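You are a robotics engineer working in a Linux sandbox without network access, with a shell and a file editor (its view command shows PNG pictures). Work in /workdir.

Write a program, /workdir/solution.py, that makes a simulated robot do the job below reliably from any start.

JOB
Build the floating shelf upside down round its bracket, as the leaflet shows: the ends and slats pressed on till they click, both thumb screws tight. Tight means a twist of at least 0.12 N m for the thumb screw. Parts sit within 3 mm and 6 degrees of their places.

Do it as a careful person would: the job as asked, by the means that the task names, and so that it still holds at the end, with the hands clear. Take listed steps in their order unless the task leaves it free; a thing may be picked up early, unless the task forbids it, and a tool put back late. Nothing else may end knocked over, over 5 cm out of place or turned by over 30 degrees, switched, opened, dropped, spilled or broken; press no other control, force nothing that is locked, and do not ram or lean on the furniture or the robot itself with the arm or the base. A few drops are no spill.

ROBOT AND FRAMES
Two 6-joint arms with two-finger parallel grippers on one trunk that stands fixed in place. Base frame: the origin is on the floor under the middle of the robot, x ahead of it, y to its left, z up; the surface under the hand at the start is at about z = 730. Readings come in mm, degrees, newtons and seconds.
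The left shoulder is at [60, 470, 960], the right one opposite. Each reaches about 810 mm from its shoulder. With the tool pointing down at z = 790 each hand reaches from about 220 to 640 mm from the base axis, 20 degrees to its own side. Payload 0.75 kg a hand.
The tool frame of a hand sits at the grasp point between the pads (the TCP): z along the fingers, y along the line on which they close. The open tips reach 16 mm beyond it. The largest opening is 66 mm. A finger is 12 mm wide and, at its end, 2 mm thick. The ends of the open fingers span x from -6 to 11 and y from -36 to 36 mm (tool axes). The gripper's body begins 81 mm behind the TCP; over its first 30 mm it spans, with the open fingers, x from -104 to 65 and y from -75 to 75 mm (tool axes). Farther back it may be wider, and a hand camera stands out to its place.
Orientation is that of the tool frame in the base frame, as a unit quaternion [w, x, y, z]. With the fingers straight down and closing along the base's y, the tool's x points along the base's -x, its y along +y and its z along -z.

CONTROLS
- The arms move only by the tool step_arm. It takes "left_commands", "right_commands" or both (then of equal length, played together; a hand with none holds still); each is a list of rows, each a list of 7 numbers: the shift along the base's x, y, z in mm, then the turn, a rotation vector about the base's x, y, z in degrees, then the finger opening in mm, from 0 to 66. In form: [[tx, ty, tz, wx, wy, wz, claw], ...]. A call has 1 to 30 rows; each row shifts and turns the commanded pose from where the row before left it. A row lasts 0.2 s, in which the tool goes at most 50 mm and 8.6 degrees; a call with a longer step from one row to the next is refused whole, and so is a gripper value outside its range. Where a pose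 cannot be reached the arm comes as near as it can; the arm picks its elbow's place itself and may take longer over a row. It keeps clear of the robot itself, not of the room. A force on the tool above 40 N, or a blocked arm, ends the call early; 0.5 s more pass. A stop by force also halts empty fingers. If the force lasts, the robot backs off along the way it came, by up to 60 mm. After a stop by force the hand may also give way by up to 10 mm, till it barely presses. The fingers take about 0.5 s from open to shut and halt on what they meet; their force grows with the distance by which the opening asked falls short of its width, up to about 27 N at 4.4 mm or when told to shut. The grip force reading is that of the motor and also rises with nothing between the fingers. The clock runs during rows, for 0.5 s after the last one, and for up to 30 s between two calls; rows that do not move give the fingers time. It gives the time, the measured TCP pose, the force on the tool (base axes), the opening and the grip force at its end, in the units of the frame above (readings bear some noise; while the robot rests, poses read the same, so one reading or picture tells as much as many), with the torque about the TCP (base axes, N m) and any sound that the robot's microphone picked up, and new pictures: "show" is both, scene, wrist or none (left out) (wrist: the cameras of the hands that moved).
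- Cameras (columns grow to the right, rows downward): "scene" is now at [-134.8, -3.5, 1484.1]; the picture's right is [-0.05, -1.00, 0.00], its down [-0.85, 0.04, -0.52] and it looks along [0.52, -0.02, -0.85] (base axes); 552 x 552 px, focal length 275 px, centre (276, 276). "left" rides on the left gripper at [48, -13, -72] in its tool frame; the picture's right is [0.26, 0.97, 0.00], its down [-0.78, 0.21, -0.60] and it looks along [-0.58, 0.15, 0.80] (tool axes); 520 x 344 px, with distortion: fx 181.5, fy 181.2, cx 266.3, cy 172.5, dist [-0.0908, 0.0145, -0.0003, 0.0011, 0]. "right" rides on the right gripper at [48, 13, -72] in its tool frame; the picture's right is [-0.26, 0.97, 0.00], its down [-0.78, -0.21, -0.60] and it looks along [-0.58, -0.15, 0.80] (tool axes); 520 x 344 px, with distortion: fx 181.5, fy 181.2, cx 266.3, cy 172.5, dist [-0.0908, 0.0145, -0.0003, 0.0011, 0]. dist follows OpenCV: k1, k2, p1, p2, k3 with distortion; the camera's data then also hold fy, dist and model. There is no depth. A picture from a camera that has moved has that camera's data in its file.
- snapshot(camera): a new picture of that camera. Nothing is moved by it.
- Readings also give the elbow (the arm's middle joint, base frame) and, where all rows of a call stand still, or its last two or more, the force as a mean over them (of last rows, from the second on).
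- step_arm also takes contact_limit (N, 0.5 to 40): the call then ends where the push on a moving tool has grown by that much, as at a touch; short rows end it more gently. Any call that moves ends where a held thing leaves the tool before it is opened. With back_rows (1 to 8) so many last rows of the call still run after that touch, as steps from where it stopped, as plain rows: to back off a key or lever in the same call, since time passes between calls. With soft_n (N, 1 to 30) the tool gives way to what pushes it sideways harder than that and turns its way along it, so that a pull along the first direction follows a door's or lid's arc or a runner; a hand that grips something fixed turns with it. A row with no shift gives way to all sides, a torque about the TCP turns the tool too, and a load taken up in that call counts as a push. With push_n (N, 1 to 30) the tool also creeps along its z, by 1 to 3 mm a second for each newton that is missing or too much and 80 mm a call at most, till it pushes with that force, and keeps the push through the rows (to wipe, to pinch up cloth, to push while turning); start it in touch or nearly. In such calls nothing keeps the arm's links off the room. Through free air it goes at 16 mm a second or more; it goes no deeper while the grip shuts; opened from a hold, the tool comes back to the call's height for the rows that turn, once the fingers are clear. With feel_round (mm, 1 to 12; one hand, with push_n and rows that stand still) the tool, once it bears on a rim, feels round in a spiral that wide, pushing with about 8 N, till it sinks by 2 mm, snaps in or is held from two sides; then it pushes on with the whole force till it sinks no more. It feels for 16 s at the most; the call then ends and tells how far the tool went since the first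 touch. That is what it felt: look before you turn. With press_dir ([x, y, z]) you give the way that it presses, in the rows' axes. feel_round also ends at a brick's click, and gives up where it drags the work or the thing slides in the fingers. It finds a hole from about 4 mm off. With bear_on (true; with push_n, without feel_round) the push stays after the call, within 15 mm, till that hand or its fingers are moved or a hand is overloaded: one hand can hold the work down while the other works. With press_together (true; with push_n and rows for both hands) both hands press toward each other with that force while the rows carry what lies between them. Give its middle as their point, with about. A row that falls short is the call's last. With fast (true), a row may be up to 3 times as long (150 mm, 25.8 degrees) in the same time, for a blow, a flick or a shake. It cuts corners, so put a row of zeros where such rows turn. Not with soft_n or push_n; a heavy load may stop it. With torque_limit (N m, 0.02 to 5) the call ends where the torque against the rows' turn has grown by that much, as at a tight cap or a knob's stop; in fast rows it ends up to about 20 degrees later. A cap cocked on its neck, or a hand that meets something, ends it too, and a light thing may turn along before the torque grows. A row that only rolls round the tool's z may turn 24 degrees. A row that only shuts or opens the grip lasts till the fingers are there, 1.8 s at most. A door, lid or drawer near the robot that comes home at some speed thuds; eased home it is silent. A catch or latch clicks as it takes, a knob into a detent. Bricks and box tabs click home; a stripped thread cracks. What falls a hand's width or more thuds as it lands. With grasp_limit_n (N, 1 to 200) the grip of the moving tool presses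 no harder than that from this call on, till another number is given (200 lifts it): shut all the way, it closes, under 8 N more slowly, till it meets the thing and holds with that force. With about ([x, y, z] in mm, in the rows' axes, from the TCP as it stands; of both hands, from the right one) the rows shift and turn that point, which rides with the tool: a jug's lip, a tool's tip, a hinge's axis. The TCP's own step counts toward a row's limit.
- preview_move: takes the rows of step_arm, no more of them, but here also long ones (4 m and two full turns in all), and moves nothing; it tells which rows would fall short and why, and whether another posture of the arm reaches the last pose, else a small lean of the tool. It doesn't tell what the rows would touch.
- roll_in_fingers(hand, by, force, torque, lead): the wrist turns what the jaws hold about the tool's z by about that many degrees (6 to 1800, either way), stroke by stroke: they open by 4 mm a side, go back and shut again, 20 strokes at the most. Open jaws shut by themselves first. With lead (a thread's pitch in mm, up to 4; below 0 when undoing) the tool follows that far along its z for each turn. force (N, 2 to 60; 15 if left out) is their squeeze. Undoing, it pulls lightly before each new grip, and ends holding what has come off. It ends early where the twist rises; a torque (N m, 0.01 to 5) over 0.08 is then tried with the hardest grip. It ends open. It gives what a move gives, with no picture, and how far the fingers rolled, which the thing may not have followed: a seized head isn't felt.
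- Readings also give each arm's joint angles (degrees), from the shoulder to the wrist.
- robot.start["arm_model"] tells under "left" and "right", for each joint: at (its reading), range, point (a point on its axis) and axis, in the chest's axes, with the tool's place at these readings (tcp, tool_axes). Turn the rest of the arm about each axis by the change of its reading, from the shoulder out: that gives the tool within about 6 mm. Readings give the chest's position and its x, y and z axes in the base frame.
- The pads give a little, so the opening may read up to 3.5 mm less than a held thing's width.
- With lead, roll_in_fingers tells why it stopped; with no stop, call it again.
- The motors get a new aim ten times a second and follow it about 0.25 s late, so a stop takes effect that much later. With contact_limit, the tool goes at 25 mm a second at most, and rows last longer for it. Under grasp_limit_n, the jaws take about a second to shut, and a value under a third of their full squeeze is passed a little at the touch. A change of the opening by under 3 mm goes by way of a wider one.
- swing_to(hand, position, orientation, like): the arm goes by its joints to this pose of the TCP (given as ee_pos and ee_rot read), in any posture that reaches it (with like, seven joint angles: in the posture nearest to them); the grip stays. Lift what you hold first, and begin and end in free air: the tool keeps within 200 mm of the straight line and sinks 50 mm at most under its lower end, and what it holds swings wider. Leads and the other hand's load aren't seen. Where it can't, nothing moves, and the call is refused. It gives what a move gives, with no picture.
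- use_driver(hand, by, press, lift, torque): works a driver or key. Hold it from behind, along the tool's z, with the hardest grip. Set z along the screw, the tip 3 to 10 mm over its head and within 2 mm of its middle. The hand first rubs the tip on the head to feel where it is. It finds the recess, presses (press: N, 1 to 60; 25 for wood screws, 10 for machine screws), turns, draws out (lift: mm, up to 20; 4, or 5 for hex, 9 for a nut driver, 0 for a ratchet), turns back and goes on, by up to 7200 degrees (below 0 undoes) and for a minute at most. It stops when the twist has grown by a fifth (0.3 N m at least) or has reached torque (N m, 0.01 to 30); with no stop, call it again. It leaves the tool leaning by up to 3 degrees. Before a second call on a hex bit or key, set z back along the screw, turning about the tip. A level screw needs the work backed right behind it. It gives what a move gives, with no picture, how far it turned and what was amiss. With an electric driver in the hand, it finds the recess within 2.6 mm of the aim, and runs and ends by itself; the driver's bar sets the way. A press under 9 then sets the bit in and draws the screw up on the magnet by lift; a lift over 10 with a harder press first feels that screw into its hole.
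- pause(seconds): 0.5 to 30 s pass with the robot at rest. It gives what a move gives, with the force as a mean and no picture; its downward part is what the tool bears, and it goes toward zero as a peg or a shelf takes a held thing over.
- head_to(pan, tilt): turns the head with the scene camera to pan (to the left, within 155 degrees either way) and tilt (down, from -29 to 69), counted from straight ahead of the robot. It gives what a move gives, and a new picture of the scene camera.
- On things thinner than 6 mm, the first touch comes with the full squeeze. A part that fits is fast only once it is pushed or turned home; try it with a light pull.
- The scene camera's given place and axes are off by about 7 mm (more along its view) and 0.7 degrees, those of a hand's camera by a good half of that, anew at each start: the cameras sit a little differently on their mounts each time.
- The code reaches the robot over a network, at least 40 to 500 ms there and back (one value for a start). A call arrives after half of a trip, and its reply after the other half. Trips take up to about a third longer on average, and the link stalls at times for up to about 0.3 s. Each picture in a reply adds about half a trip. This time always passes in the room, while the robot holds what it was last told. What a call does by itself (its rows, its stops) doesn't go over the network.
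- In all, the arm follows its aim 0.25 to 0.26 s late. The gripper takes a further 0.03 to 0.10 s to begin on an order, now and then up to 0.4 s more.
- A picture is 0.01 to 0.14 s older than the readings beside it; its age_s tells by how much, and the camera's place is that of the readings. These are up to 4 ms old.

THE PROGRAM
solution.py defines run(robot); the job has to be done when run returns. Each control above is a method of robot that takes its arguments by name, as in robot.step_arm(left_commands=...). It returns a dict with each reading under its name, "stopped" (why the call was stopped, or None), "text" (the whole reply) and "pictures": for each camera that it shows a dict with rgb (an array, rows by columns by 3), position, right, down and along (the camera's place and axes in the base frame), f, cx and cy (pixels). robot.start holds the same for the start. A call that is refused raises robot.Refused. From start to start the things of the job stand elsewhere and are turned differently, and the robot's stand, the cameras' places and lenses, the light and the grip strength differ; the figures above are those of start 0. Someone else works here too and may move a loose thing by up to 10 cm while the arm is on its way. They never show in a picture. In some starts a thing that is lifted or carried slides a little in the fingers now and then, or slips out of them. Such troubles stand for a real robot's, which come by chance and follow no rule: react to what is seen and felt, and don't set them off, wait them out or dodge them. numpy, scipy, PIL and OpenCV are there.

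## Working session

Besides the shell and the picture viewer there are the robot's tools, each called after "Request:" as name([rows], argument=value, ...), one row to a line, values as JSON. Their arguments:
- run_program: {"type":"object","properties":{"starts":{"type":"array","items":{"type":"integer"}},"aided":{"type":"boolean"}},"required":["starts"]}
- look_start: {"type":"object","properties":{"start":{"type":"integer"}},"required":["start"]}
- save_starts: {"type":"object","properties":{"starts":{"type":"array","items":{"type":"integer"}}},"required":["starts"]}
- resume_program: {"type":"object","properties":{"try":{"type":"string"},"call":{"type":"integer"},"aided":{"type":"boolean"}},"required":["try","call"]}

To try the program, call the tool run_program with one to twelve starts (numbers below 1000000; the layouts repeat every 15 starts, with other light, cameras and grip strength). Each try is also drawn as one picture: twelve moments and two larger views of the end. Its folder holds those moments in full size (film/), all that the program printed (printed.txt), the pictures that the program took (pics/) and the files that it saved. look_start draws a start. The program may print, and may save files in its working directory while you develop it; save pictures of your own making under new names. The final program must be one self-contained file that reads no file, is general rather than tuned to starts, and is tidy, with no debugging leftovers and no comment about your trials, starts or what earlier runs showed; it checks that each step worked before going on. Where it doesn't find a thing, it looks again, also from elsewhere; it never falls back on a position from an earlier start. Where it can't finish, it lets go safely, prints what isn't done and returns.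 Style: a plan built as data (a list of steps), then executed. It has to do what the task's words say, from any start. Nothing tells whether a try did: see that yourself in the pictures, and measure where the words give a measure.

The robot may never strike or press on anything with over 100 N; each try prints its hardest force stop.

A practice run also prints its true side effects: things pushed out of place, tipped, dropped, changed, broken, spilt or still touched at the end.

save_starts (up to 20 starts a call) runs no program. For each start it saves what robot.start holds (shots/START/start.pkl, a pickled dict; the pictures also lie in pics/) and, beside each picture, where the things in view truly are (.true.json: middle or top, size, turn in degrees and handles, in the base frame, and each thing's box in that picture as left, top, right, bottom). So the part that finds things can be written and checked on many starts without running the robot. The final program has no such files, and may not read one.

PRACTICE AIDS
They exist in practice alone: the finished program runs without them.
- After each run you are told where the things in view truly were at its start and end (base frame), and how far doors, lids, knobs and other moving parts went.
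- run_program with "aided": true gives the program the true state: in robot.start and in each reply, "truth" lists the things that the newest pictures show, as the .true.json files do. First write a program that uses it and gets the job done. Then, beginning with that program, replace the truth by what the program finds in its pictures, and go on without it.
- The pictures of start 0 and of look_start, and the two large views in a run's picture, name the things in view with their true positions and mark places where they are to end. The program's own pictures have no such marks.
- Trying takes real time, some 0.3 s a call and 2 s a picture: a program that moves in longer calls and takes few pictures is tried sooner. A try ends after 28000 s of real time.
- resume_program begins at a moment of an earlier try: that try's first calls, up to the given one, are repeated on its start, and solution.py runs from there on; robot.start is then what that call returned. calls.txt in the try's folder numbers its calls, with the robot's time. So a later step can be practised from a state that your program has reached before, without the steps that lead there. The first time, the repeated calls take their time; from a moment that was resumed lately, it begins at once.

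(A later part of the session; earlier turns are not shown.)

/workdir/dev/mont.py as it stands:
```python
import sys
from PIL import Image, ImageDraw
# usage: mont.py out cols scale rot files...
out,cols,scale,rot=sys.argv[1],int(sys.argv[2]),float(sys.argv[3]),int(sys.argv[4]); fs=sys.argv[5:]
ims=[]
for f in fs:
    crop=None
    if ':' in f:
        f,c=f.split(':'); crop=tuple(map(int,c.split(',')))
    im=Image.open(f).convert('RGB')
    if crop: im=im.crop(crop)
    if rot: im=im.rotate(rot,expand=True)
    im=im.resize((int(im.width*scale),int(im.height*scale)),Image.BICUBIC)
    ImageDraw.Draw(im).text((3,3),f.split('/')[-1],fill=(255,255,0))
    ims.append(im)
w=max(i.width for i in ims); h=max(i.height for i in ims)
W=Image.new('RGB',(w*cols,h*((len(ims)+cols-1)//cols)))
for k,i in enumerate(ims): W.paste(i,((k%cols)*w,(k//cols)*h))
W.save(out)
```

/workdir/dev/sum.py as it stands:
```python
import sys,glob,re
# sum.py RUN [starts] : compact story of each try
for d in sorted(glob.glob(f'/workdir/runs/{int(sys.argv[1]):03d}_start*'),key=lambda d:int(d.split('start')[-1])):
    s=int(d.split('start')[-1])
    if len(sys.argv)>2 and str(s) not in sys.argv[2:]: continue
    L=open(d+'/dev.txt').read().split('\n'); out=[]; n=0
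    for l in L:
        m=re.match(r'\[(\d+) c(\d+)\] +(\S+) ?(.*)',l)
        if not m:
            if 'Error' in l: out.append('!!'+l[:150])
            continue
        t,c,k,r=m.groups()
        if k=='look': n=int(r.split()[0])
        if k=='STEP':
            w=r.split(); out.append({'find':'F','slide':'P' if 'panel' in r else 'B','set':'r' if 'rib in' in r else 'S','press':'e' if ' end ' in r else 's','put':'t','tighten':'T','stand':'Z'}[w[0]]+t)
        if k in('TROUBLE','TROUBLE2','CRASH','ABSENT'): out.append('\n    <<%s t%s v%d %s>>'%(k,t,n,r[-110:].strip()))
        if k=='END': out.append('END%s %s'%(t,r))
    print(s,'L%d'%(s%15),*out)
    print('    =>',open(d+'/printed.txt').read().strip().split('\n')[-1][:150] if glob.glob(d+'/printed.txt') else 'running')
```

Request:
run_program(starts=[19,38,45,51,43,56,59,61,1002,1008,1014], aided=true)

```text
start 19: the program ran to its end; ended at 1480 s after 906 calls; force stops 0; side effects: none; picture: runs/044_start19/film.png
truly, at the start (base frame, mm): notched rib middle [436.0, 264.0, 757.0], turned 120.0 degrees; notched rib middle [374.0, 318.0, 757.0], turned -90.0 degrees; notched rib middle [378.0, 366.0, 757.0], turned -93.0 degrees; long spar middle [278.0, 230.0, 736.0], turned 89.0 degrees; wall bracket middle [373.0, 0.0, 754.0], turned -90.0 degrees; shelf end piece middle [485.0, 130.0, 758.0], turned 173.0 degrees; shelf end piece middle [515.0, 345.0, 758.0], turned -88.0 degrees; plain slat middle [475.0, -338.0, 754.0], turned 0.0 degrees; drilled slat middle [475.0, -248.0, 754.0], turned 0.0 degrees; thumb screw middle [520.0, 225.0, 754.0], turned -153.0 degrees; floating shelf parts board middle [475.0, 0.0, 746.0], turned -90.0 degrees; shelf top panel middle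 [574.0, 0.0, 763.0], turned -90.0 degrees
truly, at the end (base frame, mm): wall bracket middle [493.0, -14.0, 764.0], turned -95.0 degrees; shelf end piece middle [483.0, -177.0, 768.0], turned -95.0 degrees; shelf end piece middle [512.0, 148.0, 768.0], turned -95.0 degrees; plain slat middle [525.0, -17.0, 784.0], turned -95.0 degrees; drilled slat middle [470.0, -12.0, 784.0], turned -95.0 degrees; thumb screw middle [460.0, -122.0, 783.0], turned 3.0 degrees; thumb screw middle [480.0, 97.0, 783.0], turned 70.0 degrees; round foot middle [570.0, -495.0, 739.0], turned -90.0 degrees; finial collar middle [570.0, -575.0, 735.0], turned -90.0 degrees; ball bead middle [570.0, -665.0, 744.0], turned -90.0 degrees; tapered stem middle [660.0, -495.0, 741.0], turned -90.0 degrees; spacer ring middle [570.0, -745.0, 734.0], turned -90.0 degrees; candle cup middle [660.0, -575.0, 747.0], turned -90.0 degrees
Could not set the plain slat on its dowels: the right arm was stopped: stopped in row 2 (right hand): the held thing left the tool; the commanded pose is now the measured one
While freeing a hand: the left arm was stopped: stopped in row 1 (right hand): the held thing left the tool; the commanded pose is now the measured one
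Could not put the right thumb screw in: the left arm does not reach
While freeing a hand: the thumb screw is not where it was
The shelf is built, and both thumb screws are tight.

start 38: the program ran to its end; ended at 6527 s after 2857 calls; force stops 0; side effects: fs screw1 on the floor; picture: runs/044_start38/film.png
truly, at the start (base frame, mm): notched rib middle [464.0, 191.0, 757.0], turned -179.0 degrees; notched rib middle [374.0, 168.0, 757.0], turned -90.0 degrees; notched rib middle [348.0, 247.0, 757.0], turned -103.0 degrees; long spar middle [475.0, 65.0, 755.0], turned 0.0 degrees; wall bracket middle [373.0, -150.0, 754.0], turned -90.0 degrees; shelf end piece middle [494.0, 110.0, 758.0], turned -92.0 degrees; shelf end piece middle [530.0, 214.0, 758.0], turned -35.0 degrees; plain slat middle [475.0, -488.0, 754.0], turned 0.0 degrees; drilled slat middle [475.0, -398.0, 754.0], turned 0.0 degrees; thumb screw middle [451.0, -75.0, 754.0], turned 1.0 degrees; thumb screw middle [639.0, 179.0, 758.0], turned -93.0 degrees; floating shelf parts board middle [475.0, -150.0, 746.0], turned -90.0 degrees; shelf top panel middle [574.0, -150.0, 763.0], turned -90.0 degrees
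truly, at the end (base frame, mm): wall bracket middle [481.0, -190.0, 764.0], turned -92.0 degrees; shelf end piece middle [478.0, -352.0, 768.0], turned 88.0 degrees; shelf end piece middle [491.0, -26.0, 768.0], turned -92.0 degrees; plain slat middle [512.0, -190.0, 784.0], turned -92.0 degrees; drilled slat middle [456.0, -188.0, 784.0], turned 88.0 degrees; thumb screw middle [452.0, -298.0, 783.0], turned 168.0 degrees; round foot middle [570.0, -645.0, 739.0], turned -90.0 degrees; shelf top panel middle [488.0, -190.0, 763.0], turned -92.0 degrees
Could not stand the thumb screws safely: the left arm was stopped: stopped in row 1 (left hand): the held thing left the tool; the commanded pose is now the measured one
Could not find the parts: not found: thumb screw
Could not find the parts: not found: thumb screw
Could not find the parts: not found: thumb screw
Could not find the parts: not found: thumb screw
Could not find the parts: not found: thumb screw
Could not find the parts: not found: thumb screw
Could not put the left thumb screw in: no hand can bring the thumb screw to its place
Could not find the parts: not found: thumb screw
Could not find the parts: not found: thumb screw
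Could not put the left thumb screw in: no hand can bring the thumb screw to its place
Could not find the parts: not found: thumb screw
Could not find the parts: not found: thumb screw
Could not find the parts: not found: thumb screw
Could not find the parts: not found: thumb screw
Could not put the left thumb screw in: no hand can bring the thumb screw to its place
Could not find the parts: not found: thumb screw
Could not find the parts: not found: thumb screw
Could not find the parts: not found: thumb screw
Could not put the left thumb screw in: no hand can bring the thumb screw to its place
Could not find the parts: not found: thumb screw
Could not find the parts: not found: thumb screw
Could not find the parts: not found: thumb screw
Could not find the parts: not found: thumb screw
Could not find the parts: not found: thumb screw
Could not find the parts: not found: thumb screw
Not done: find the parts; put the left thumb screw in; tighten the left thumb screw

start 45: the program ran to its end; ended at 1333 s after 797 calls; force stops 0; side effects: none; picture: runs/044_start45/film.png
truly, at the start (base frame, mm): notched rib middle [412.0, 195.0, 757.0], turned -92.0 degrees; notched rib middle [304.0, 247.0, 757.0], turned -4.0 degrees; notched rib middle [352.0, 295.0, 757.0], turned -175.0 degrees; long spar middle [425.0, 165.0, 755.0], turned 0.0 degrees; wall bracket middle [323.0, -50.0, 754.0], turned -90.0 degrees; shelf end piece middle [459.0, 255.0, 758.0], turned 96.0 degrees; shelf end piece middle [465.0, 295.0, 758.0], turned -88.0 degrees; plain slat middle [425.0, -388.0, 754.0], turned 0.0 degrees; drilled slat middle [425.0, -298.0, 754.0], turned 0.0 degrees; thumb screw middle [436.0, 348.0, 754.0], turned -176.0 degrees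; thumb screw middle [418.0, -34.0, 754.0], turned -84.0 degrees; floating shelf parts board middle [425.0, -50.0, 746.0], turned -90.0 degrees; shelf top panel middle [524.0, -50.0, 763.0], turned -90.0 degrees
truly, at the end (base frame, mm): long spar middle [431.0, -49.0, 765.0], turned -91.0 degrees; wall bracket middle [427.0, -49.0, 764.0], turned -91.0 degrees; shelf end piece middle [428.0, -212.0, 768.0], turned 89.0 degrees; shelf end piece middle [434.0, 114.0, 768.0], turned -91.0 degrees; plain slat middle [459.0, -49.0, 784.0], turned -91.0 degrees; drilled slat middle [403.0, -48.0, 784.0], turned -91.0 degrees; thumb screw middle [401.0, -158.0, 783.0], turned -83.0 degrees; thumb screw middle [405.0, 62.0, 783.0], turned -23.0 degrees; round foot middle [520.0, -545.0, 739.0], turned -90.0 degrees; finial collar middle [520.0, -625.0, 735.0], turned -90.0 degrees; ball bead middle [520.0, -715.0, 744.0], turned -90.0 degrees; tapered stem middle [610.0, -545.0, 741.0], turned -90.0 degrees; candle cup middle [610.0, -625.0, 747.0], turned -90.0 degrees
The shelf is built, and both thumb screws are tight.

start 51: the program ran to its end; ended at 1414 s after 872 calls; force stops 0; side effects: none; picture: runs/044_start51/film.png
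truly, at the start (base frame, mm): notched rib middle [370.0, 170.0, 757.0], turned -87.0 degrees; notched rib middle [305.0, 268.0, 757.0], turned -7.0 degrees; notched rib middle [378.0, 266.0, 757.0], turned -93.0 degrees; long spar middle [475.0, 115.0, 755.0], turned 0.0 degrees; wall bracket middle [373.0, -100.0, 754.0], turned -90.0 degrees; shelf end piece middle [567.0, 298.0, 758.0], turned -89.0 degrees; shelf end piece middle [494.0, 187.0, 758.0], turned 80.0 degrees; plain slat middle [475.0, -438.0, 754.0], turned 0.0 degrees; drilled slat middle [475.0, -348.0, 754.0], turned 0.0 degrees; thumb screw middle [479.0, 294.0, 754.0], turned -11.0 degrees; thumb screw middle [545.0, 241.0, 754.0], turned 87.0 degrees; floating shelf parts board middle [475.0, -100.0, 746.0], turned -90.0 degrees; shelf top panel middle [574.0, -100.0, 763.0], turned -90.0 degrees
truly, at the end (base frame, mm): long spar middle [488.0, -63.0, 765.0], turned -93.0 degrees; wall bracket middle [484.0, -63.0, 764.0], turned -93.0 degrees; shelf end piece middle [499.0, 100.0, 768.0], turned -93.0 degrees; plain slat middle [517.0, -65.0, 784.0], turned -93.0 degrees; drilled slat middle [461.0, -61.0, 784.0], turned -94.0 degrees; thumb screw middle [468.0, 48.0, 783.0], turned -53.0 degrees; round foot middle [570.0, -595.0, 739.0], turned -90.0 degrees; finial collar middle [570.0, -675.0, 735.0], turned -90.0 degrees
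Could not find the parts: not found: end
The shelf is built, and both thumb screws are tight.

start 43: the program ran to its end; ended at 1490 s after 1038 calls; force stops 0; side effects: none; picture: runs/044_start43/film.png
truly, at the start (base frame, mm): notched rib middle [304.0, 120.0, 757.0], turned 9.0 degrees; notched rib middle [322.0, 218.0, 757.0], turned 111.0 degrees; notched rib middle [378.0, 266.0, 757.0], turned -93.0 degrees; long spar middle [460.0, 56.0, 755.0], turned -93.0 degrees; wall bracket middle [373.0, -100.0, 754.0], turned -90.0 degrees; shelf end piece middle [525.0, 287.0, 758.0], turned -95.0 degrees; shelf end piece middle [547.0, 207.0, 758.0], turned 72.0 degrees; plain slat middle [475.0, -438.0, 754.0], turned 0.0 degrees; drilled slat middle [475.0, -348.0, 754.0], turned 0.0 degrees; thumb screw middle [605.0, 148.0, 754.0], turned -9.0 degrees; thumb screw middle [638.0, 299.0, 754.0], turned -89.0 degrees; floating shelf parts board middle [475.0, -100.0, 746.0], turned -90.0 degrees; shelf top panel middle [574.0, -100.0, 763.0], turned -90.0 degrees
truly, at the end (base frame, mm): wall bracket middle [478.0, -18.0, 764.0], turned -92.0 degrees; shelf end piece middle [476.0, -181.0, 768.0], turned 88.0 degrees; shelf end piece middle [489.0, 145.0, 768.0], turned 88.0 degrees; plain slat middle [510.0, -19.0, 784.0], turned -92.0 degrees; drilled slat middle [455.0, -17.0, 784.0], turned -92.0 degrees; thumb screw middle [450.0, -127.0, 783.0], turned 107.0 degrees; thumb screw middle [459.0, 93.0, 783.0], turned -125.0 degrees; round foot middle [570.0, -595.0, 739.0], turned -90.0 degrees; finial collar middle [570.0, -675.0, 735.0], turned -90.0 degrees
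Could not set the spar across the ribs: the spar's notches did not take the ribs
The shelf is built, and both thumb screws are tight.

start 56: the program ran to its end; ended at 1548 s after 955 calls; force stops 0; side effects: none; picture: runs/044_start56/film.png
truly, at the start (base frame, mm): notched rib middle [320.0, 170.0, 757.0], turned -87.0 degrees; notched rib middle [324.0, 218.0, 757.0], turned -90.0 degrees; notched rib middle [482.0, 293.0, 757.0], turned -77.0 degrees; long spar middle [425.0, 115.0, 755.0], turned 0.0 degrees; wall bracket middle [323.0, -100.0, 754.0], turned -90.0 degrees; shelf end piece middle [465.0, 185.0, 758.0], turned -92.0 degrees; shelf end piece middle [465.0, 245.0, 758.0], turned -88.0 degrees; plain slat middle [425.0, -438.0, 754.0], turned 0.0 degrees; drilled slat middle [425.0, -348.0, 754.0], turned 0.0 degrees; thumb screw middle [649.0, 252.0, 745.0], turned -99.0 degrees; thumb screw middle [569.0, 195.0, 758.0], turned -90.0 degrees; floating shelf parts board middle [425.0, -100.0, 746.0], turned -90.0 degrees; shelf top panel middle [524.0, -100.0, 763.0], turned -90.0 degrees; floating shelf leaflet middle [748.0, -140.0, 863.0], turned -94.0 degrees
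truly, at the end (base frame, mm): wall bracket middle [430.0, -65.0, 764.0], turned -93.0 degrees; shelf end piece middle [426.0, -228.0, 768.0], turned -93.0 degrees; plain slat middle [462.0, -67.0, 784.0], turned -93.0 degrees; drilled slat middle [406.0, -64.0, 784.0], turned -93.0 degrees; thumb screw middle [401.0, -174.0, 783.0], turned -121.0 degrees; thumb screw middle [412.0, 46.0, 783.0], turned -79.0 degrees; round foot middle [520.0, -595.0, 739.0], turned -90.0 degrees; finial collar middle [520.0, -675.0, 735.0], turned -90.0 degrees; tapered stem middle [610.0, -595.0, 741.0], turned -90.0 degrees; candle cup middle [610.0, -675.0, 747.0], turned -90.0 degrees
Could not find the parts: not found: thumb screw
Could not find the parts: not found: thumb screw
The shelf is built, and both thumb screws are tight.

start 59: the program ran to its end; ended at 1291 s after 838 calls; force stops 0; side effects: none; picture: runs/044_start59/film.png
truly, at the start (base frame, mm): notched rib middle [326.0, 262.0, 757.0], turned -67.0 degrees; notched rib middle [231.0, 277.0, 736.0], turned -119.0 degrees; notched rib middle [339.0, 318.0, 757.0], turned 80.0 degrees; long spar middle [425.0, 165.0, 755.0], turned 0.0 degrees; wall bracket middle [323.0, -50.0, 754.0], turned -90.0 degrees; shelf end piece middle [433.0, 19.0, 758.0], turned 9.0 degrees; shelf end piece middle [453.0, 330.0, 758.0], turned -57.0 degrees; plain slat middle [425.0, -388.0, 754.0], turned 0.0 degrees; drilled slat middle [425.0, -298.0, 754.0], turned 0.0 degrees; thumb screw middle [554.0, 210.0, 757.0], turned -107.0 degrees; thumb screw middle [399.0, 115.0, 754.0], turned 2.0 degrees; floating shelf parts board middle [425.0, -50.0, 746.0], turned -90.0 degrees; shelf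 top panel middle [524.0, -50.0, 763.0], turned -90.0 degrees
truly, at the end (base frame, mm): long spar middle [432.0, -49.0, 765.0], turned -90.0 degrees; wall bracket middle [428.0, -50.0, 764.0], turned -90.0 degrees; shelf end piece middle [432.0, -212.0, 768.0], turned -90.0 degrees; plain slat middle [460.0, -49.0, 784.0], turned -90.0 degrees; drilled slat middle [404.0, -49.0, 784.0], turned -90.0 degrees; thumb screw middle [405.0, 61.0, 783.0], turned -38.0 degrees; thumb screw middle [404.0, -159.0, 783.0], turned 63.0 degrees; round foot middle [520.0, -545.0, 739.0], turned -90.0 degrees; finial collar middle [520.0, -625.0, 735.0], turned -90.0 degrees; ball bead middle [520.0, -715.0, 744.0], turned -90.0 degrees; tapered stem middle [610.0, -545.0, 741.0], turned -90.0 degrees; candle cup middle [610.0, -625.0, 747.0], turned -90.0 degrees
The shelf is built, and both thumb screws are tight.

start 61: the program ran to its end; ended at 680 s after 353 calls; force stops 0; side effects: none; picture: runs/044_start61/film.png
truly, at the start (base frame, mm): notched rib middle [415.0, 118.0, 757.0], turned 180.0 degrees; notched rib middle [324.0, 368.0, 757.0], turned -90.0 degrees; notched rib middle [305.0, 402.0, 757.0], turned -91.0 degrees; long spar middle [425.0, 265.0, 755.0], turned 0.0 degrees; wall bracket middle [323.0, 50.0, 754.0], turned -90.0 degrees; shelf end piece middle [318.0, 329.0, 758.0], turned -90.0 degrees; shelf end piece middle [465.0, 395.0, 758.0], turned -88.0 degrees; plain slat middle [425.0, -288.0, 754.0], turned 0.0 degrees; drilled slat middle [425.0, -198.0, 754.0], turned 0.0 degrees; thumb screw middle [414.0, 232.0, 754.0], turned 92.0 degrees; thumb screw middle [513.0, 439.0, 754.0], turned -55.0 degrees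; floating shelf parts board middle [425.0, 50.0, 746.0], turned -90.0 degrees; shelf top panel middle [524.0, 50.0, 763.0], turned -90.0 degrees
truly, at the end (base frame, mm): notched rib middle [438.0, 68.0, 762.0], turned -89.0 degrees; notched rib middle [440.0, -52.0, 762.0], turned 91.0 degrees; notched rib middle [439.0, 8.0, 762.0], turned 91.0 degrees; long spar middle [439.0, 8.0, 765.0], turned 91.0 degrees; wall bracket middle [323.0, 50.0, 754.0], turned -90.0 degrees; shelf end piece middle [315.0, 27.0, 758.0], turned 180.0 degrees; shelf end piece middle [465.0, 395.0, 758.0], turned -88.0 degrees; plain slat middle [425.0, -288.0, 754.0], turned 0.0 degrees; drilled slat middle [425.0, -198.0, 754.0], turned 0.0 degrees; thumb screw middle [414.0, 232.0, 754.0], turned 92.0 degrees; thumb screw middle [513.0, 439.0, 754.0], turned -55.0 degrees; round foot middle [520.0, -445.0, 739.0], turned -90.0 degrees; finial collar middle [520.0, -525.0, 735.0], turned -90.0 degrees; ball bead middle [520.0, -615.0, 744.0], turned -90.0 degrees; candle cup middle [610.0, -525.0, 747.0], turned -90.0 degrees; tapered stem middle [610.0, -445.0, 741.0], turned -90.0 degrees
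Could not set the right end on its dowels: there is no other place for the drilled slat
Could not set the right end on its dowels: there is no other place for the drilled slat
Could not set the right end on its dowels: there is no other place for the drilled slat
Could not set the right end on its dowels: there is no other place for the drilled slat
Could not set the right end on its dowels: there is no other place for the drilled slat
Could not set the right end on its dowels: there is no other place for the drilled slat
Not done: set the right end on its dowels; press the right end till it clicks; set the left end on its dowels; press the left end till it clicks; slide the bracket through the spar; set the plain slat on its dowels; press the plain slat till it clicks; set the drilled slat on its dowels; press the drilled slat till it clicks; put the right thumb screw in; tighten the right thumb screw; put the left thumb screw in; tighten the left thumb screw

start 1002: the program ran to its end; ended at 997 s after 481 calls; force stops 0; side effects: none; picture: runs/044_start1002/film.png
truly, at the start (base frame, mm): notched rib middle [370.0, 220.0, 757.0], turned -87.0 degrees; notched rib middle [374.0, 268.0, 757.0], turned -90.0 degrees; notched rib middle [378.0, 316.0, 757.0], turned -93.0 degrees; long spar middle [475.0, 165.0, 755.0], turned 0.0 degrees; wall bracket middle [373.0, -50.0, 754.0], turned -90.0 degrees; shelf end piece middle [515.0, 235.0, 758.0], turned -92.0 degrees; shelf end piece middle [515.0, 295.0, 758.0], turned -88.0 degrees; plain slat middle [475.0, -388.0, 754.0], turned 0.0 degrees; drilled slat middle [475.0, -298.0, 754.0], turned 0.0 degrees; thumb screw middle [500.0, 348.0, 754.0], turned 158.0 degrees;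 thumb screw middle [576.0, 342.0, 754.0], turned -126.0 degrees; floating shelf parts board middle [475.0, -50.0, 746.0], turned -90.0 degrees; shelf top panel middle [574.0, -50.0, 763.0], turned -90.0 degrees
truly, at the end (base frame, mm): notched rib middle [486.0, -101.0, 762.0], turned -92.0 degrees; notched rib middle [491.0, 19.0, 762.0], turned 88.0 degrees; notched rib middle [488.0, -41.0, 762.0], turned 88.0 degrees; long spar middle [586.0, -58.0, 755.0], turned -90.0 degrees; wall bracket middle [373.0, -50.0, 754.0], turned -90.0 degrees; shelf end piece middle [515.0, 235.0, 758.0], turned -92.0 degrees; shelf end piece middle [515.0, 295.0, 758.0], turned -88.0 degrees; plain slat middle [475.0, -388.0, 754.0], turned 0.0 degrees; drilled slat middle [475.0, -298.0, 754.0], turned 0.0 degrees; thumb screw middle [500.0, 348.0, 754.0], turned 158.0 degrees; thumb screw middle [576.0, 342.0, 754.0], turned -126.0 degrees; round foot middle [570.0, -545.0, 739.0], turned -90.0 degrees; finial collar middle [570.0, -625.0, 735.0], turned -90.0 degrees; ball bead middle [570.0, -715.0, 744.0], turned -90.0 degrees; tapered stem middle [660.0, -545.0, 741.0], turned -90.0 degrees
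Could not set the spar across the ribs: dropped on purpose
Could not set the spar across the ribs: dropped on purpose
Could not set the spar across the ribs: the right hand missed the spar
Could not set the spar across the ribs: dropped on purpose
Could not set the spar across the ribs: the spar has shifted in the fingers
Could not set the spar across the ribs: dropped on purpose
Not done: set the spar across the ribs; set the right end on its dowels; press the right end till it clicks; set the left end on its dowels; press the left end till it clicks; slide the bracket through the spar; set the plain slat on its dowels; press the plain slat till it clicks; set the drilled slat on its dowels; press the drilled slat till it clicks; put the right thumb screw in; tighten the right thumb screw; put the left thumb screw in; tighten the left thumb screw

start 1008: the program ran to its end; ended at 3761 s after 1872 calls; force stops 1, the hardest at 45 N; side effects: none; picture: runs/044_start1008/film.png
truly, at the start (base frame, mm): notched rib middle [370.0, 270.0, 757.0], turned -87.0 degrees; notched rib middle [466.0, 103.0, 757.0], turned 16.0 degrees; notched rib middle [409.0, 355.0, 757.0], turned 148.0 degrees; long spar middle [451.0, 219.0, 755.0], turned 180.0 degrees; wall bracket middle [373.0, 0.0, 754.0], turned -90.0 degrees; shelf end piece middle [515.0, 285.0, 758.0], turned -92.0 degrees; shelf end piece middle [555.0, 369.0, 758.0], turned 36.0 degrees; plain slat middle [475.0, -338.0, 754.0], turned 0.0 degrees; drilled slat middle [475.0, -248.0, 754.0], turned 0.0 degrees; thumb screw middle [450.0, 179.0, 754.0], turned 173.0 degrees; thumb screw middle [659.0, 239.0, 743.0], turned 8.0 degrees; floating shelf parts board middle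 [475.0, 0.0, 746.0], turned -90.0 degrees; shelf top panel middle [574.0, 0.0, 763.0], turned -90.0 degrees
truly, at the end (base frame, mm): wall bracket middle [494.0, 11.0, 764.0], turned -84.0 degrees; shelf end piece middle [516.0, -150.0, 768.0], turned 97.0 degrees; plain slat middle [525.0, 16.0, 784.0], turned -83.0 degrees; drilled slat middle [469.0, 9.0, 784.0], turned 97.0 degrees; thumb screw middle [479.0, -106.0, 803.0], turned 129.0 degrees; round foot middle [570.0, -495.0, 739.0], turned -90.0 degrees; finial collar middle [570.0, -575.0, 735.0], turned -90.0 degrees; ball bead middle [570.0, -665.0, 744.0], turned -90.0 degrees; tapered stem middle [660.0, -495.0, 741.0], turned -90.0 degrees; spacer ring middle [570.0, -745.0, 734.0], turned -90.0 degrees; candle cup middle [660.0, -575.0, 747.0], turned -90.0 degrees
Could not set the right end on its dowels: dropped on purpose
Could not set the right end on its dowels: the left arm was stopped: stopped in row 8 (left hand): the held thing left the tool; the commanded pose is now the measured one
Could not set the right end on its dowels: dropped on purpose
Could not slide the bracket through the spar: dropped on purpose
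Could not set the drilled slat on its dowels: the right arm was stopped: stopped in row 9 (right hand): the held thing left the tool; the commanded pose is now the measured one
Could not set the drilled slat on its dowels: dropped on purpose
Could not set the drilled slat on its dowels: the right arm was stopped: stopped in row 1 (right hand): the force on the tool passed its limit at 45 N (the readings are from after the stop); the commanded pose is now the measured one
Could not set the drilled slat on its dowels: the drilled slat is not where it was
Could not set the drilled slat on its dowels: dropped on purpose
Could not put the right thumb screw in: the right arm was stopped: stopped in row 3 (right hand): the arm was blocked; the commanded pose is now the measured one
While freeing a hand: the right arm does not reach
Could not put the right thumb screw in: the right arm was stopped: stopped in row 3 (right hand): the arm was blocked; the commanded pose is now the measured one
While freeing a hand: the right arm does not reach
Could not tighten the right thumb screw: the thumb screw did not get tight
Could not tighten the right thumb screw: the thumb screw did not get tight
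Could not tighten the right thumb screw: the thumb screw did not get tight
Could not tighten the right thumb screw: the thumb screw did not get tight
Could not tighten the right thumb screw: the fingers missed the thumb screw
Could not tighten the right thumb screw: the thumb screw did not get tight
Not done: tighten the right thumb screw; put the left thumb screw in; tighten the left thumb screw

start 1014: the program ran to its end; ended at 1858 s after 1075 calls; force stops 0; side effects: none; picture: runs/044_start1014/film.png
truly, at the start (base frame, mm): notched rib middle [311.0, 85.0, 757.0], turned 92.0 degrees; notched rib middle [324.0, 218.0, 757.0], turned -90.0 degrees; notched rib middle [555.0, 297.0, 757.0], turned 93.0 degrees; long spar middle [425.0, 115.0, 755.0], turned 0.0 degrees; wall bracket middle [323.0, -100.0, 754.0], turned -90.0 degrees; shelf end piece middle [415.0, -144.0, 758.0], turned -157.0 degrees; shelf end piece middle [474.0, 195.0, 758.0], turned -76.0 degrees; plain slat middle [425.0, -438.0, 754.0], turned 0.0 degrees; drilled slat middle [425.0, -348.0, 754.0], turned 0.0 degrees; thumb screw middle [609.0, 181.0, 745.0], turned 46.0 degrees; thumb screw middle [604.0, 126.0, 745.0], turned 119.0 degrees; floating shelf parts board middle [425.0, -100.0, 746.0], turned -90.0 degrees; shelf top panel middle [524.0, -100.0, 763.0], turned -90.0 degrees
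truly, at the end (base frame, mm): long spar middle [426.0, -58.0, 765.0], turned -90.0 degrees; wall bracket middle [422.0, -57.0, 764.0], turned -91.0 degrees; shelf end piece middle [424.0, -221.0, 768.0], turned 89.0 degrees; shelf end piece middle [428.0, 105.0, 768.0], turned -91.0 degrees; plain slat middle [454.0, -58.0, 784.0], turned -91.0 degrees; drilled slat middle [398.0, -58.0, 784.0], turned 89.0 degrees; thumb screw middle [399.0, 52.0, 783.0], turned 51.0 degrees; thumb screw middle [397.0, -168.0, 783.0], turned 82.0 degrees; round foot middle [520.0, -595.0, 739.0], turned -90.0 degrees; finial collar middle [520.0, -675.0, 735.0], turned -90.0 degrees; tapered stem middle [610.0, -595.0, 741.0], turned -90.0 degrees; ball bead middle [520.0, -765.0, 744.0], turned -90.0 degrees; candle cup middle [610.0, -675.0, 747.0], turned -90.0 degrees
Could not put the right thumb screw in: dropped on purpose
Could not find the parts: not found: thumb screw
Could not find the parts: not found: thumb screw
Could not put the left thumb screw in: dropped on purpose
The shelf is built, and both thumb screws are tight.
```

```bash
cd /workdir; cat dev/w.sh dev/step.sh dev/v.sh; python dev/sum.py 44 61 38 | cut -c1-220 | head -120
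```

```text
#!/bin/bash
# w.sh RUN START t0 t1 [width]
awk -F'[][ ]' -v a=$3 -v b=$4 '/^\[/{on=($2>=a && $2<=b)} on' /workdir/runs/$(printf %03d $1)_start$2/dev.txt | sed 's/np.float64//g; s/-0\. /0 /g; s/\. / /g; s/\.\]/]/g; s/ c[0-9]*\]/]/; s/\(0\.[0-9][0-9]\)[0-9]*/\1/g' | cut -c1-${5:-200}
#!/bin/bash
# step.sh RUN START 'pattern' [width] : log of steps whose name matches
awk -v p="$3" '/ STEP /{on=($0 ~ p)} on' /workdir/runs/$(printf %03d $1)_start$2/dev.txt | grep -v 'stops so far: [0-9]*, the hardest at [0-9]* N$' | sed 's/np.float64//g; s/-0\. /0 /g; s/\. / /g; s/\.\]/]/g; s/ c[0-9]*\]/]/; s/\(0\.[0-9][0-9]\)[0-9]*/\1/g' | cut -c1-${4:-200}
#!/bin/bash
# v.sh RUN START cols scale n... : marked views -> pics/a.png
d=/workdir/runs/$(printf %03d $1)_start$2; c=$3; s=$4; shift 4
python /workdir/dev/mont.py /workdir/pics/a.png $c $s 0 $(for n in "$@"; do printf "$d/v%03d.jpg " $n; done)Traceback (most recent call last):
  File "/workdir/dev/sum.py", line 15, in <module>
    w=r.split(); out.append({'find':'F','slide':'P' if 'panel' in r else 'B','set':'r' if 'rib in' in r else 'S','press':'e' if ' end ' in r else 's','put':'t','tighten':'T','stand':'Z'}[w[0]]+t)
                            ~~~~~~~~~~~~~~~~~~~~~~~~~~~~~~~~~~~~~~~~~~~~~~~~~~~~~~~~~~~~~~~~~~~~~~~~~~~~~~~~~~~~~~~~~~~~~~~~~~~~~~~~~~~~~~~~~~~~~~~~~~~~~~~~~~~~~~~~~~~~~~~~~~~~~~~~~~~~~~^^^^^^
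KeyError: 'make'
```

```bash
cd /workdir; cat dev/sum.py; grep -E "STEP|LEG|TROUBLE|found" runs/044_start61/dev.txt | cut -c1-200 | head -60
```

```text
import sys,glob,re
# sum.py RUN [starts] : compact story of each try
for d in sorted(glob.glob(f'/workdir/runs/{int(sys.argv[1]):03d}_start*'),key=lambda d:int(d.split('start')[-1])):
    s=int(d.split('start')[-1])
    if len(sys.argv)>2 and str(s) not in sys.argv[2:]: continue
    L=open(d+'/dev.txt').read().split('\n'); out=[]; n=0
    for l in L:
        m=re.match(r'\[(\d+) c(\d+)\] +(\S+) ?(.*)',l)
        if not m:
            if 'Error' in l: out.append('!!'+l[:150])
            continue
        t,c,k,r=m.groups()
        if k=='look': n=int(r.split()[0])
        if k=='STEP':
            w=r.split(); out.append({'find':'F','slide':'P' if 'panel' in r else 'B','set':'r' if 'rib in' in r else 'S','press':'e' if ' end ' in r else 's','put':'t','tighten':'T','stand':'Z'}[w[0]]+t)
        if k in('TROUBLE','TROUBLE2','CRASH','ABSENT'): out.append('\n    <<%s t%s v%d %s>>'%(k,t,n,r[-110:].strip()))
        if k=='END': out.append('END%s %s'%(t,r))
    print(s,'L%d'%(s%15),*out)
    print('    =>',open(d+'/printed.txt').read().strip().split('\n')[-1][:150] if glob.glob(d+'/printed.txt') else 'running')
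[0 c0] STEP find the board and the panel
[39 c31] STEP find the parts
[72 c58] found drilled slat 0.99 [411.6 -211.8 754.] 0.00
[72 c58] found plain slat 0.93 [410.52 -302.37 754.] 0.00
[72 c58] found bracket 0.68 [312.54 38.58 754.5] 0.00
[72 c58] found spar 0.68 [418.76 252.2 755.] 0.00
[72 c58] found end 0.76 [312.46 318.72 757.25] 0.00
[72 c58] found rib 0.70 [405.38 105.52 757.5] 0.00
[72 c58] found end 0.64 [461.39 381.36 757.25] 0.00
[101 c64] found rib 0.76 [319.63 357.04 757.5] 0.00
[101 c64] found rib 0.74 [301.17 391.46 757.5] 0.00
[139 c78] STEP slide the panel within reach of both hands
[139 c78] LEG rib 1.89 left Stop [-16. 0. 32. 0. 180. 0.] [452.26 300.84 739.] -0.91
[209 c121] STEP set the right rib in its groove
[209 c121] LEG rib 3.81 left Stop [-28. 0. 28. 172. 0. 54.] [426.95 -64.5 744.] -0.13
[252 c152] STEP set the middle rib in its groove
[252 c152] LEG rib 1.28 left Stop [-25. 0. 30. 178. 0. 28.] [426.7 -4.15 744.] 0.57
[300 c185] STEP set the left rib in its groove
[300 c185] LEG rib 0.64 left Stop [24. 0. 31. -0. -170. -0.] [426.5 55.76 744.] -179.31
[346 c216] STEP set the spar across the ribs
[346 c216] LEG spar 1.98 left Stop [-30. 0. 29. 0. 162. 0.] [427.64 -4.33 749.] -89.62
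[398 c254] STEP set the right end on its dowels
[398 c254] LEG end 5.14 left Stop [-24. 0. 28. 179. 0. -16.] [303.72 15.16 739.] -90.91
[446 c280] TROUBLE set the right end on its dowels there is no other place for the drilled slat 
[475 c288] STEP make sure of the panel's place
[487 c294] STEP set the right end on its dowels
[487 c294] TROUBLE set the right end on its dowels there is no other place for the drilled slat 
[515 c299] STEP make sure of the panel's place
[529 c306] STEP set the right end on its dowels
[529 c306] TROUBLE set the right end on its dowels there is no other place for the drilled slat 
[554 c311] STEP make sure of the panel's place
[567 c317] STEP set the right end on its dowels
[567 c317] TROUBLE set the right end on its dowels there is no other place for the drilled slat 
[592 c322] STEP make sure of the panel's place
[605 c329] STEP set the right end on its dowels
[605 c329] TROUBLE set the right end on its dowels there is no other place for the drilled slat 
[627 c334] STEP make sure of the panel's place
[639 c340] STEP set the right end on its dowels
[639 c340] TROUBLE set the right end on its dowels there is no other place for the drilled slat 
[663 c345] STEP make sure of the panel's place
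```

```bash
cd /workdir; sed -i "s/'stand':'Z'}/'stand':'Z','make':'C'}/" dev/sum.py; python dev/sum.py 44 | cut -c1-200 | grep -v "not found: thumb screw>> F[0-9]*.$" | head -100; dev/step.sh 44 38 'stand the' 210 | head -40
```

```text
19 L4 F0 F38 P111 r186 r281 r332 S377 S515 S613 B659 S737 
    <<TROUBLE t767 v146 pped: stopped in row 2 (right hand): the held thing left the tool; the commanded pose is now the measured one>> 
    <<TROUBLE2 t767 v146 pped: stopped in row 1 (right hand): the held thing left the tool; the commanded pose is now the measured one>> C780 F793 S839 s839 S856 s909 t926 
    <<TROUBLE t953 v178 put the right thumb screw in the left arm does not reach>> 
    <<TROUBLE2 t972 v182 the thumb screw is not where it was>> C982 F994 t1066 T1156 t1284 T1337 END1479 cpu 189.65
    => The shelf is built, and both thumb screws are tight.
38 L8 F0 F54 Z154 
    <<TROUBLE t187 v29 opped: stopped in row 1 (left hand): the held thing left the tool; the commanded pose is now the measured one>> C197 F212 
    <<TROUBLE t732 v125 find the parts not found: thumb screw>> F744 P870 
    <<ABSENT t987 v167 thumb screw>> C987 F1000 
    <<TROUBLE t1615 v284 find the parts not found: thumb screw>> F1627 r1783 r1905 r2027 S2158 S2236 S2367 B2423 S2532 s2596 S2617 s2743 t2764 T2901 t3060 
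    <<TROUBLE t3060 v492 put the left thumb screw in no hand can bring the thumb screw to its place>> C3072 F3088 
    <<TROUBLE t3501 v569 find the parts not found: thumb screw>> F3514 t3699 
    <<TROUBLE t3699 v606 put the left thumb screw in no hand can bring the thumb screw to its place>> C3710 F3726 
    <<TROUBLE t4484 v751 find the parts not found: thumb screw>> F4495 t4649 
    <<TROUBLE t4649 v782 put the left thumb screw in no hand can bring the thumb screw to its place>> C4661 F4674 
    <<TROUBLE t5085 v869 find the parts not found: thumb screw>> F5096 t5248 
    <<TROUBLE t5248 v900 put the left thumb screw in no hand can bring the thumb screw to its place>> C5259 F5273 
    <<TROUBLE t6515 v1137 find the parts not found: thumb screw>> END6526 cpu 628.72
    => Not done: find the parts; put the left thumb screw in; tighten the left thumb screw
43 L13 F0 F39 P115 r159 r280 r331 S376 
    <<TROUBLE t588 v85 set the spar across the ribs the spar's notches did not take the ribs>> C613 S626 S682 S813 B859 S955 s1003 S1025 s1073 t1089 T1139 t1272 T1319 END1489 cpu 129.74
    => The shelf is built, and both thumb screws are tight.
45 L0 F0 F43 
    <<ABSENT t147 v28 bracket>> C147 F164 P182 r311 r412 r463 S509 S568 S665 B711 S811 s862 S881 s932 t950 T996 t1142 T1193 END1333 cpu 135.08
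    => The shelf is built, and both thumb screws are tight.
51 L6 F0 F43 
    <<TROUBLE t143 v28 find the parts not found: end>> F154 P188 r227 r327 r426 S479 S541 S687 B735 S812 s862 S911 s964 t981 T1087 t1209 T1258 END1413 cpu 148.30
    => The shelf is built, and both thumb screws are tight.
56 L11 F0 F43 
    <<TROUBLE t280 v68 find the parts not found: thumb screw>> F290 P338 
    <<ABSENT t367 v88 thumb screw>> C367 F377 r486 r572 r622 S666 S731 S872 B913 S1013 s1061 S1077 s1123 t1140 T1246 t1367 T1420 END1548 cpu 196.93
    => The shelf is built, and both thumb screws are tight.
59 L14 F0 F41 Z139 P187 r310 r434 r486 S532 S582 S673 B715 S796 s845 S861 s911 t928 T976 t1105 T1154 END1290 cpu 127.17
    => The shelf is built, and both thumb screws are tight.
61 L1 F0 F39 P139 r209 r252 r300 S346 S398 
    <<TROUBLE t446 v84 set the right end on its dowels there is no other place for the drilled slat>> C475 S487 
    <<TROUBLE t487 v87 set the right end on its dowels there is no other place for the drilled slat>> C515 S529 
    <<TROUBLE t529 v90 set the right end on its dowels there is no other place for the drilled slat>> C554 S567 
    <<TROUBLE t567 v93 set the right end on its dowels there is no other place for the drilled slat>> C592 S605 
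    <<TROUBLE t605 v96 set the right end on its dowels there is no other place for the drilled slat>> C627 S639 
    <<TROUBLE t639 v99 set the right end on its dowels there is no other place for the drilled slat>> C663 END680 cpu 165.98
    => Not done: set the right end on its dowels; press the right end till it clicks; set the left end on its dowels; press the left end till it clicks; slid
1002 L12 F0 F48 P138 r180 r288 r346 S398 
    <<TROUBLE t431 v68 set the spar across the ribs dropped on purpose>> C439 F452 S499 
    <<TROUBLE t549 v81 set the spar across the ribs dropped on purpose>> C558 F571 S596 
    <<TROUBLE t656 v95 set the spar across the ribs the right hand missed the spar>> C695 S708 
    <<TROUBLE t790 v111 set the spar across the ribs dropped on purpose>> C820 S836 
    <<TROUBLE t861 v122 set the spar across the ribs the spar has shifted in the fingers>> C892 S907 
    <<TROUBLE t940 v134 set the spar across the ribs dropped on purpose>> C954 F967 END997 cpu 156.76
    => Not done: set the spar across the ribs; set the right end on its dowels; press the right end till it clicks; set the left end on its dowels; press the
1008 L3 F0 F43 P125 r204 r261 r312 S362 S425 
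    <<TROUBLE t506 v85 set the right end on its dowels dropped on purpose>> C514 F530 S549 
    <<TROUBLE t598 v95 opped: stopped in row 8 (left hand): the held thing left the tool; the commanded pose is now the measured one>> C611 F624 S639 
    <<TROUBLE t682 v105 set the right end on its dowels dropped on purpose>> C690 F705 S725 S869 B966 
    <<TROUBLE t1002 v155 slide the bracket through the spar dropped on purpose>> C1016 F1030 B1047 S1133 s1185 S1208 
    <<TROUBLE t1230 v192 pped: stopped in row 9 (right hand): the held thing left the tool; the commanded pose is now the measured one>> C1243 F1255 S1274 
    <<TROUBLE t1309 v202 set the drilled slat on its dowels dropped on purpose>> C1317 F1331 S1352 
    <<TROUBLE t1404 v212 l passed its limit at 45 N (the readings are from after the stop); the commanded pose is now the measured one>> C1418 S1432 
    <<TROUBLE t1461 v218 set the drilled slat on its dowels the drilled slat is not where it was>> C1475 F1487 S1505 
    <<TROUBLE t1551 v228 set the drilled slat on its dowels dropped on purpose>> C1559 F1574 S1597 s1660 t1748 
    <<TROUBLE t1827 v269 m was stopped: stopped in row 3 (right hand): the arm was blocked; the commanded pose is now the measured one>> 
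    <<TROUBLE2 t1836 v271 the right arm does not reach>> C1848 
    <<ABSENT t1864 v274 thumb screw>> C1864 F1879 t1918 
    <<TROUBLE t1947 v287 m was stopped: stopped in row 3 (right hand): the arm was blocked; the commanded pose is now the measured one>> 
    <<TROUBLE2 t1959 v289 the right arm does not reach>> C1972 
    <<ABSENT t1988 v292 thumb screw>> C1988 F2014 t2061 T2120 
    <<TROUBLE t2279 v332 tighten the right thumb screw the thumb screw did not get tight>> C2290 T2302 
    <<TROUBLE t2576 v368 tighten the right thumb screw the thumb screw did not get tight>> C2586 T2599 
    <<TROUBLE t2991 v414 tighten the right thumb screw the thumb screw did not get tight>> C3002 T3016 
    <<TROUBLE t3195 v435 tighten the right thumb screw the thumb screw did not get tight>> C3205 T3217 
    <<TROUBLE t3314 v454 tighten the right thumb screw the fingers missed the thumb screw>> C3330 T3345 
    <<TROUBLE t3724 v500 tighten the right thumb screw the thumb screw did not get tight>> C3735 END3760 cpu 410.75
    => Not done: tighten the right thumb screw; put the left thumb screw in; tighten the left thumb screw
1014 L9 F0 F41 P116 r185 r230 r280 S324 S386 S464 B507 S584 s632 S648 s706 t730 
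    <<TROUBLE t760 v144 put the right thumb screw in dropped on purpose>> C769 F781 
    <<TROUBLE t1261 v239 find the parts not found: thumb screw>> F1271 t1297 T1356 t1485 
    <<TROUBLE t1520 v283 put the left thumb screw in dropped on purpose>> C1528 F1541 t1585 T1685 END1858 cpu 190.08
    => The shelf is built, and both thumb screws are tight.
[154] STEP stand the thumb screws safely
[154] LEG thumb screw 5.40 left Stop [-3 0 40 0 142 -0] [629.6 196.83 743] -60.11
[168]  look 26 l 0.2s [0.4 0.3 -0.5 0 0 0.1] P0.85/23 B0.23/133 thumb screw:0.93/22[0.4 -0.3 0.1 -0.2 -0.4 -0.4] E[11.4 -7.5 -1] t4.6/6
[172]  look 27 l 0.1s [-0.1 -0.2 -0.6 0 0 0.2] P0.90/31 B0.39/36 thumb screw:0.78/30[-0.4 0.5 -0.1 -0.1 0 0] E[11 -6.9 -1] t4.6/6
[175]  look 28 l 0.1s [-0.5 -0.1 0 0 -0.1 -0.1] P0.99/7 B0.41/40 thumb screw:0.77/33[-0.2 0.4 0 0 0 -0] E[10.8 -6.4 -0.9] t4.5/6
[181] at thumb screw [0.24 0.58 0.07 0.07 0.04 0.16]
[183] width 21.20 31.30
[185]  look 29 l 0.2s [0.5 -0.1 -0.6 0 0 0.1] P0.98/17 B0.43/41 thumb screw:0.05/36[-0.1 0 -0.1 0 0 0] E[196.4 247.9 55.6] t5.1/0
[187]  >> step_arm heard: thud, thud | stopped in row 1 (left hand): the held thing left the tool; the commanded pose is now the measured one
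[187] TROUBLE stand the thumb screws safely the left arm was stopped: stopped in row 1 (left hand): the held thing left the tool; the commanded pose is now the measured one 
```

```bash
cd /workdir; dev/v.sh 44 38 2 0.8 27 28 29 30; grep -n "" runs/044_start38/calls.txt | sed -n 96,112p | cut -c1-260; ls runs/044_start38/film
```

```text
96:96 212.0 s step_arm
97:97 212.4 s snapshot
98:98 220.3 s step_arm
99:99 223.9 s step_arm
100:100 226.1 s step_arm
101:101 226.7 s snapshot
102:102 230.1 s step_arm
103:103 230.6 s snapshot
104:104 236.4 s step_arm
105:105 236.9 s snapshot
106:106 242.9 s step_arm
107:107 247.3 s step_arm
108:108 249.1 s step_arm
109:109 249.6 s snapshot
110:110 254.2 s step_arm
111:111 254.7 s snapshot
112:112 258.9 s step_arm
00_0s.png
01_103s.png
02_250s.png
03_632s.png
04_1096s.png
05_1674s.png
06_2286s.png
07_3123s.png
08_3849s.png
09_4732s.png
10_5528s.png
11_6527s.png
```

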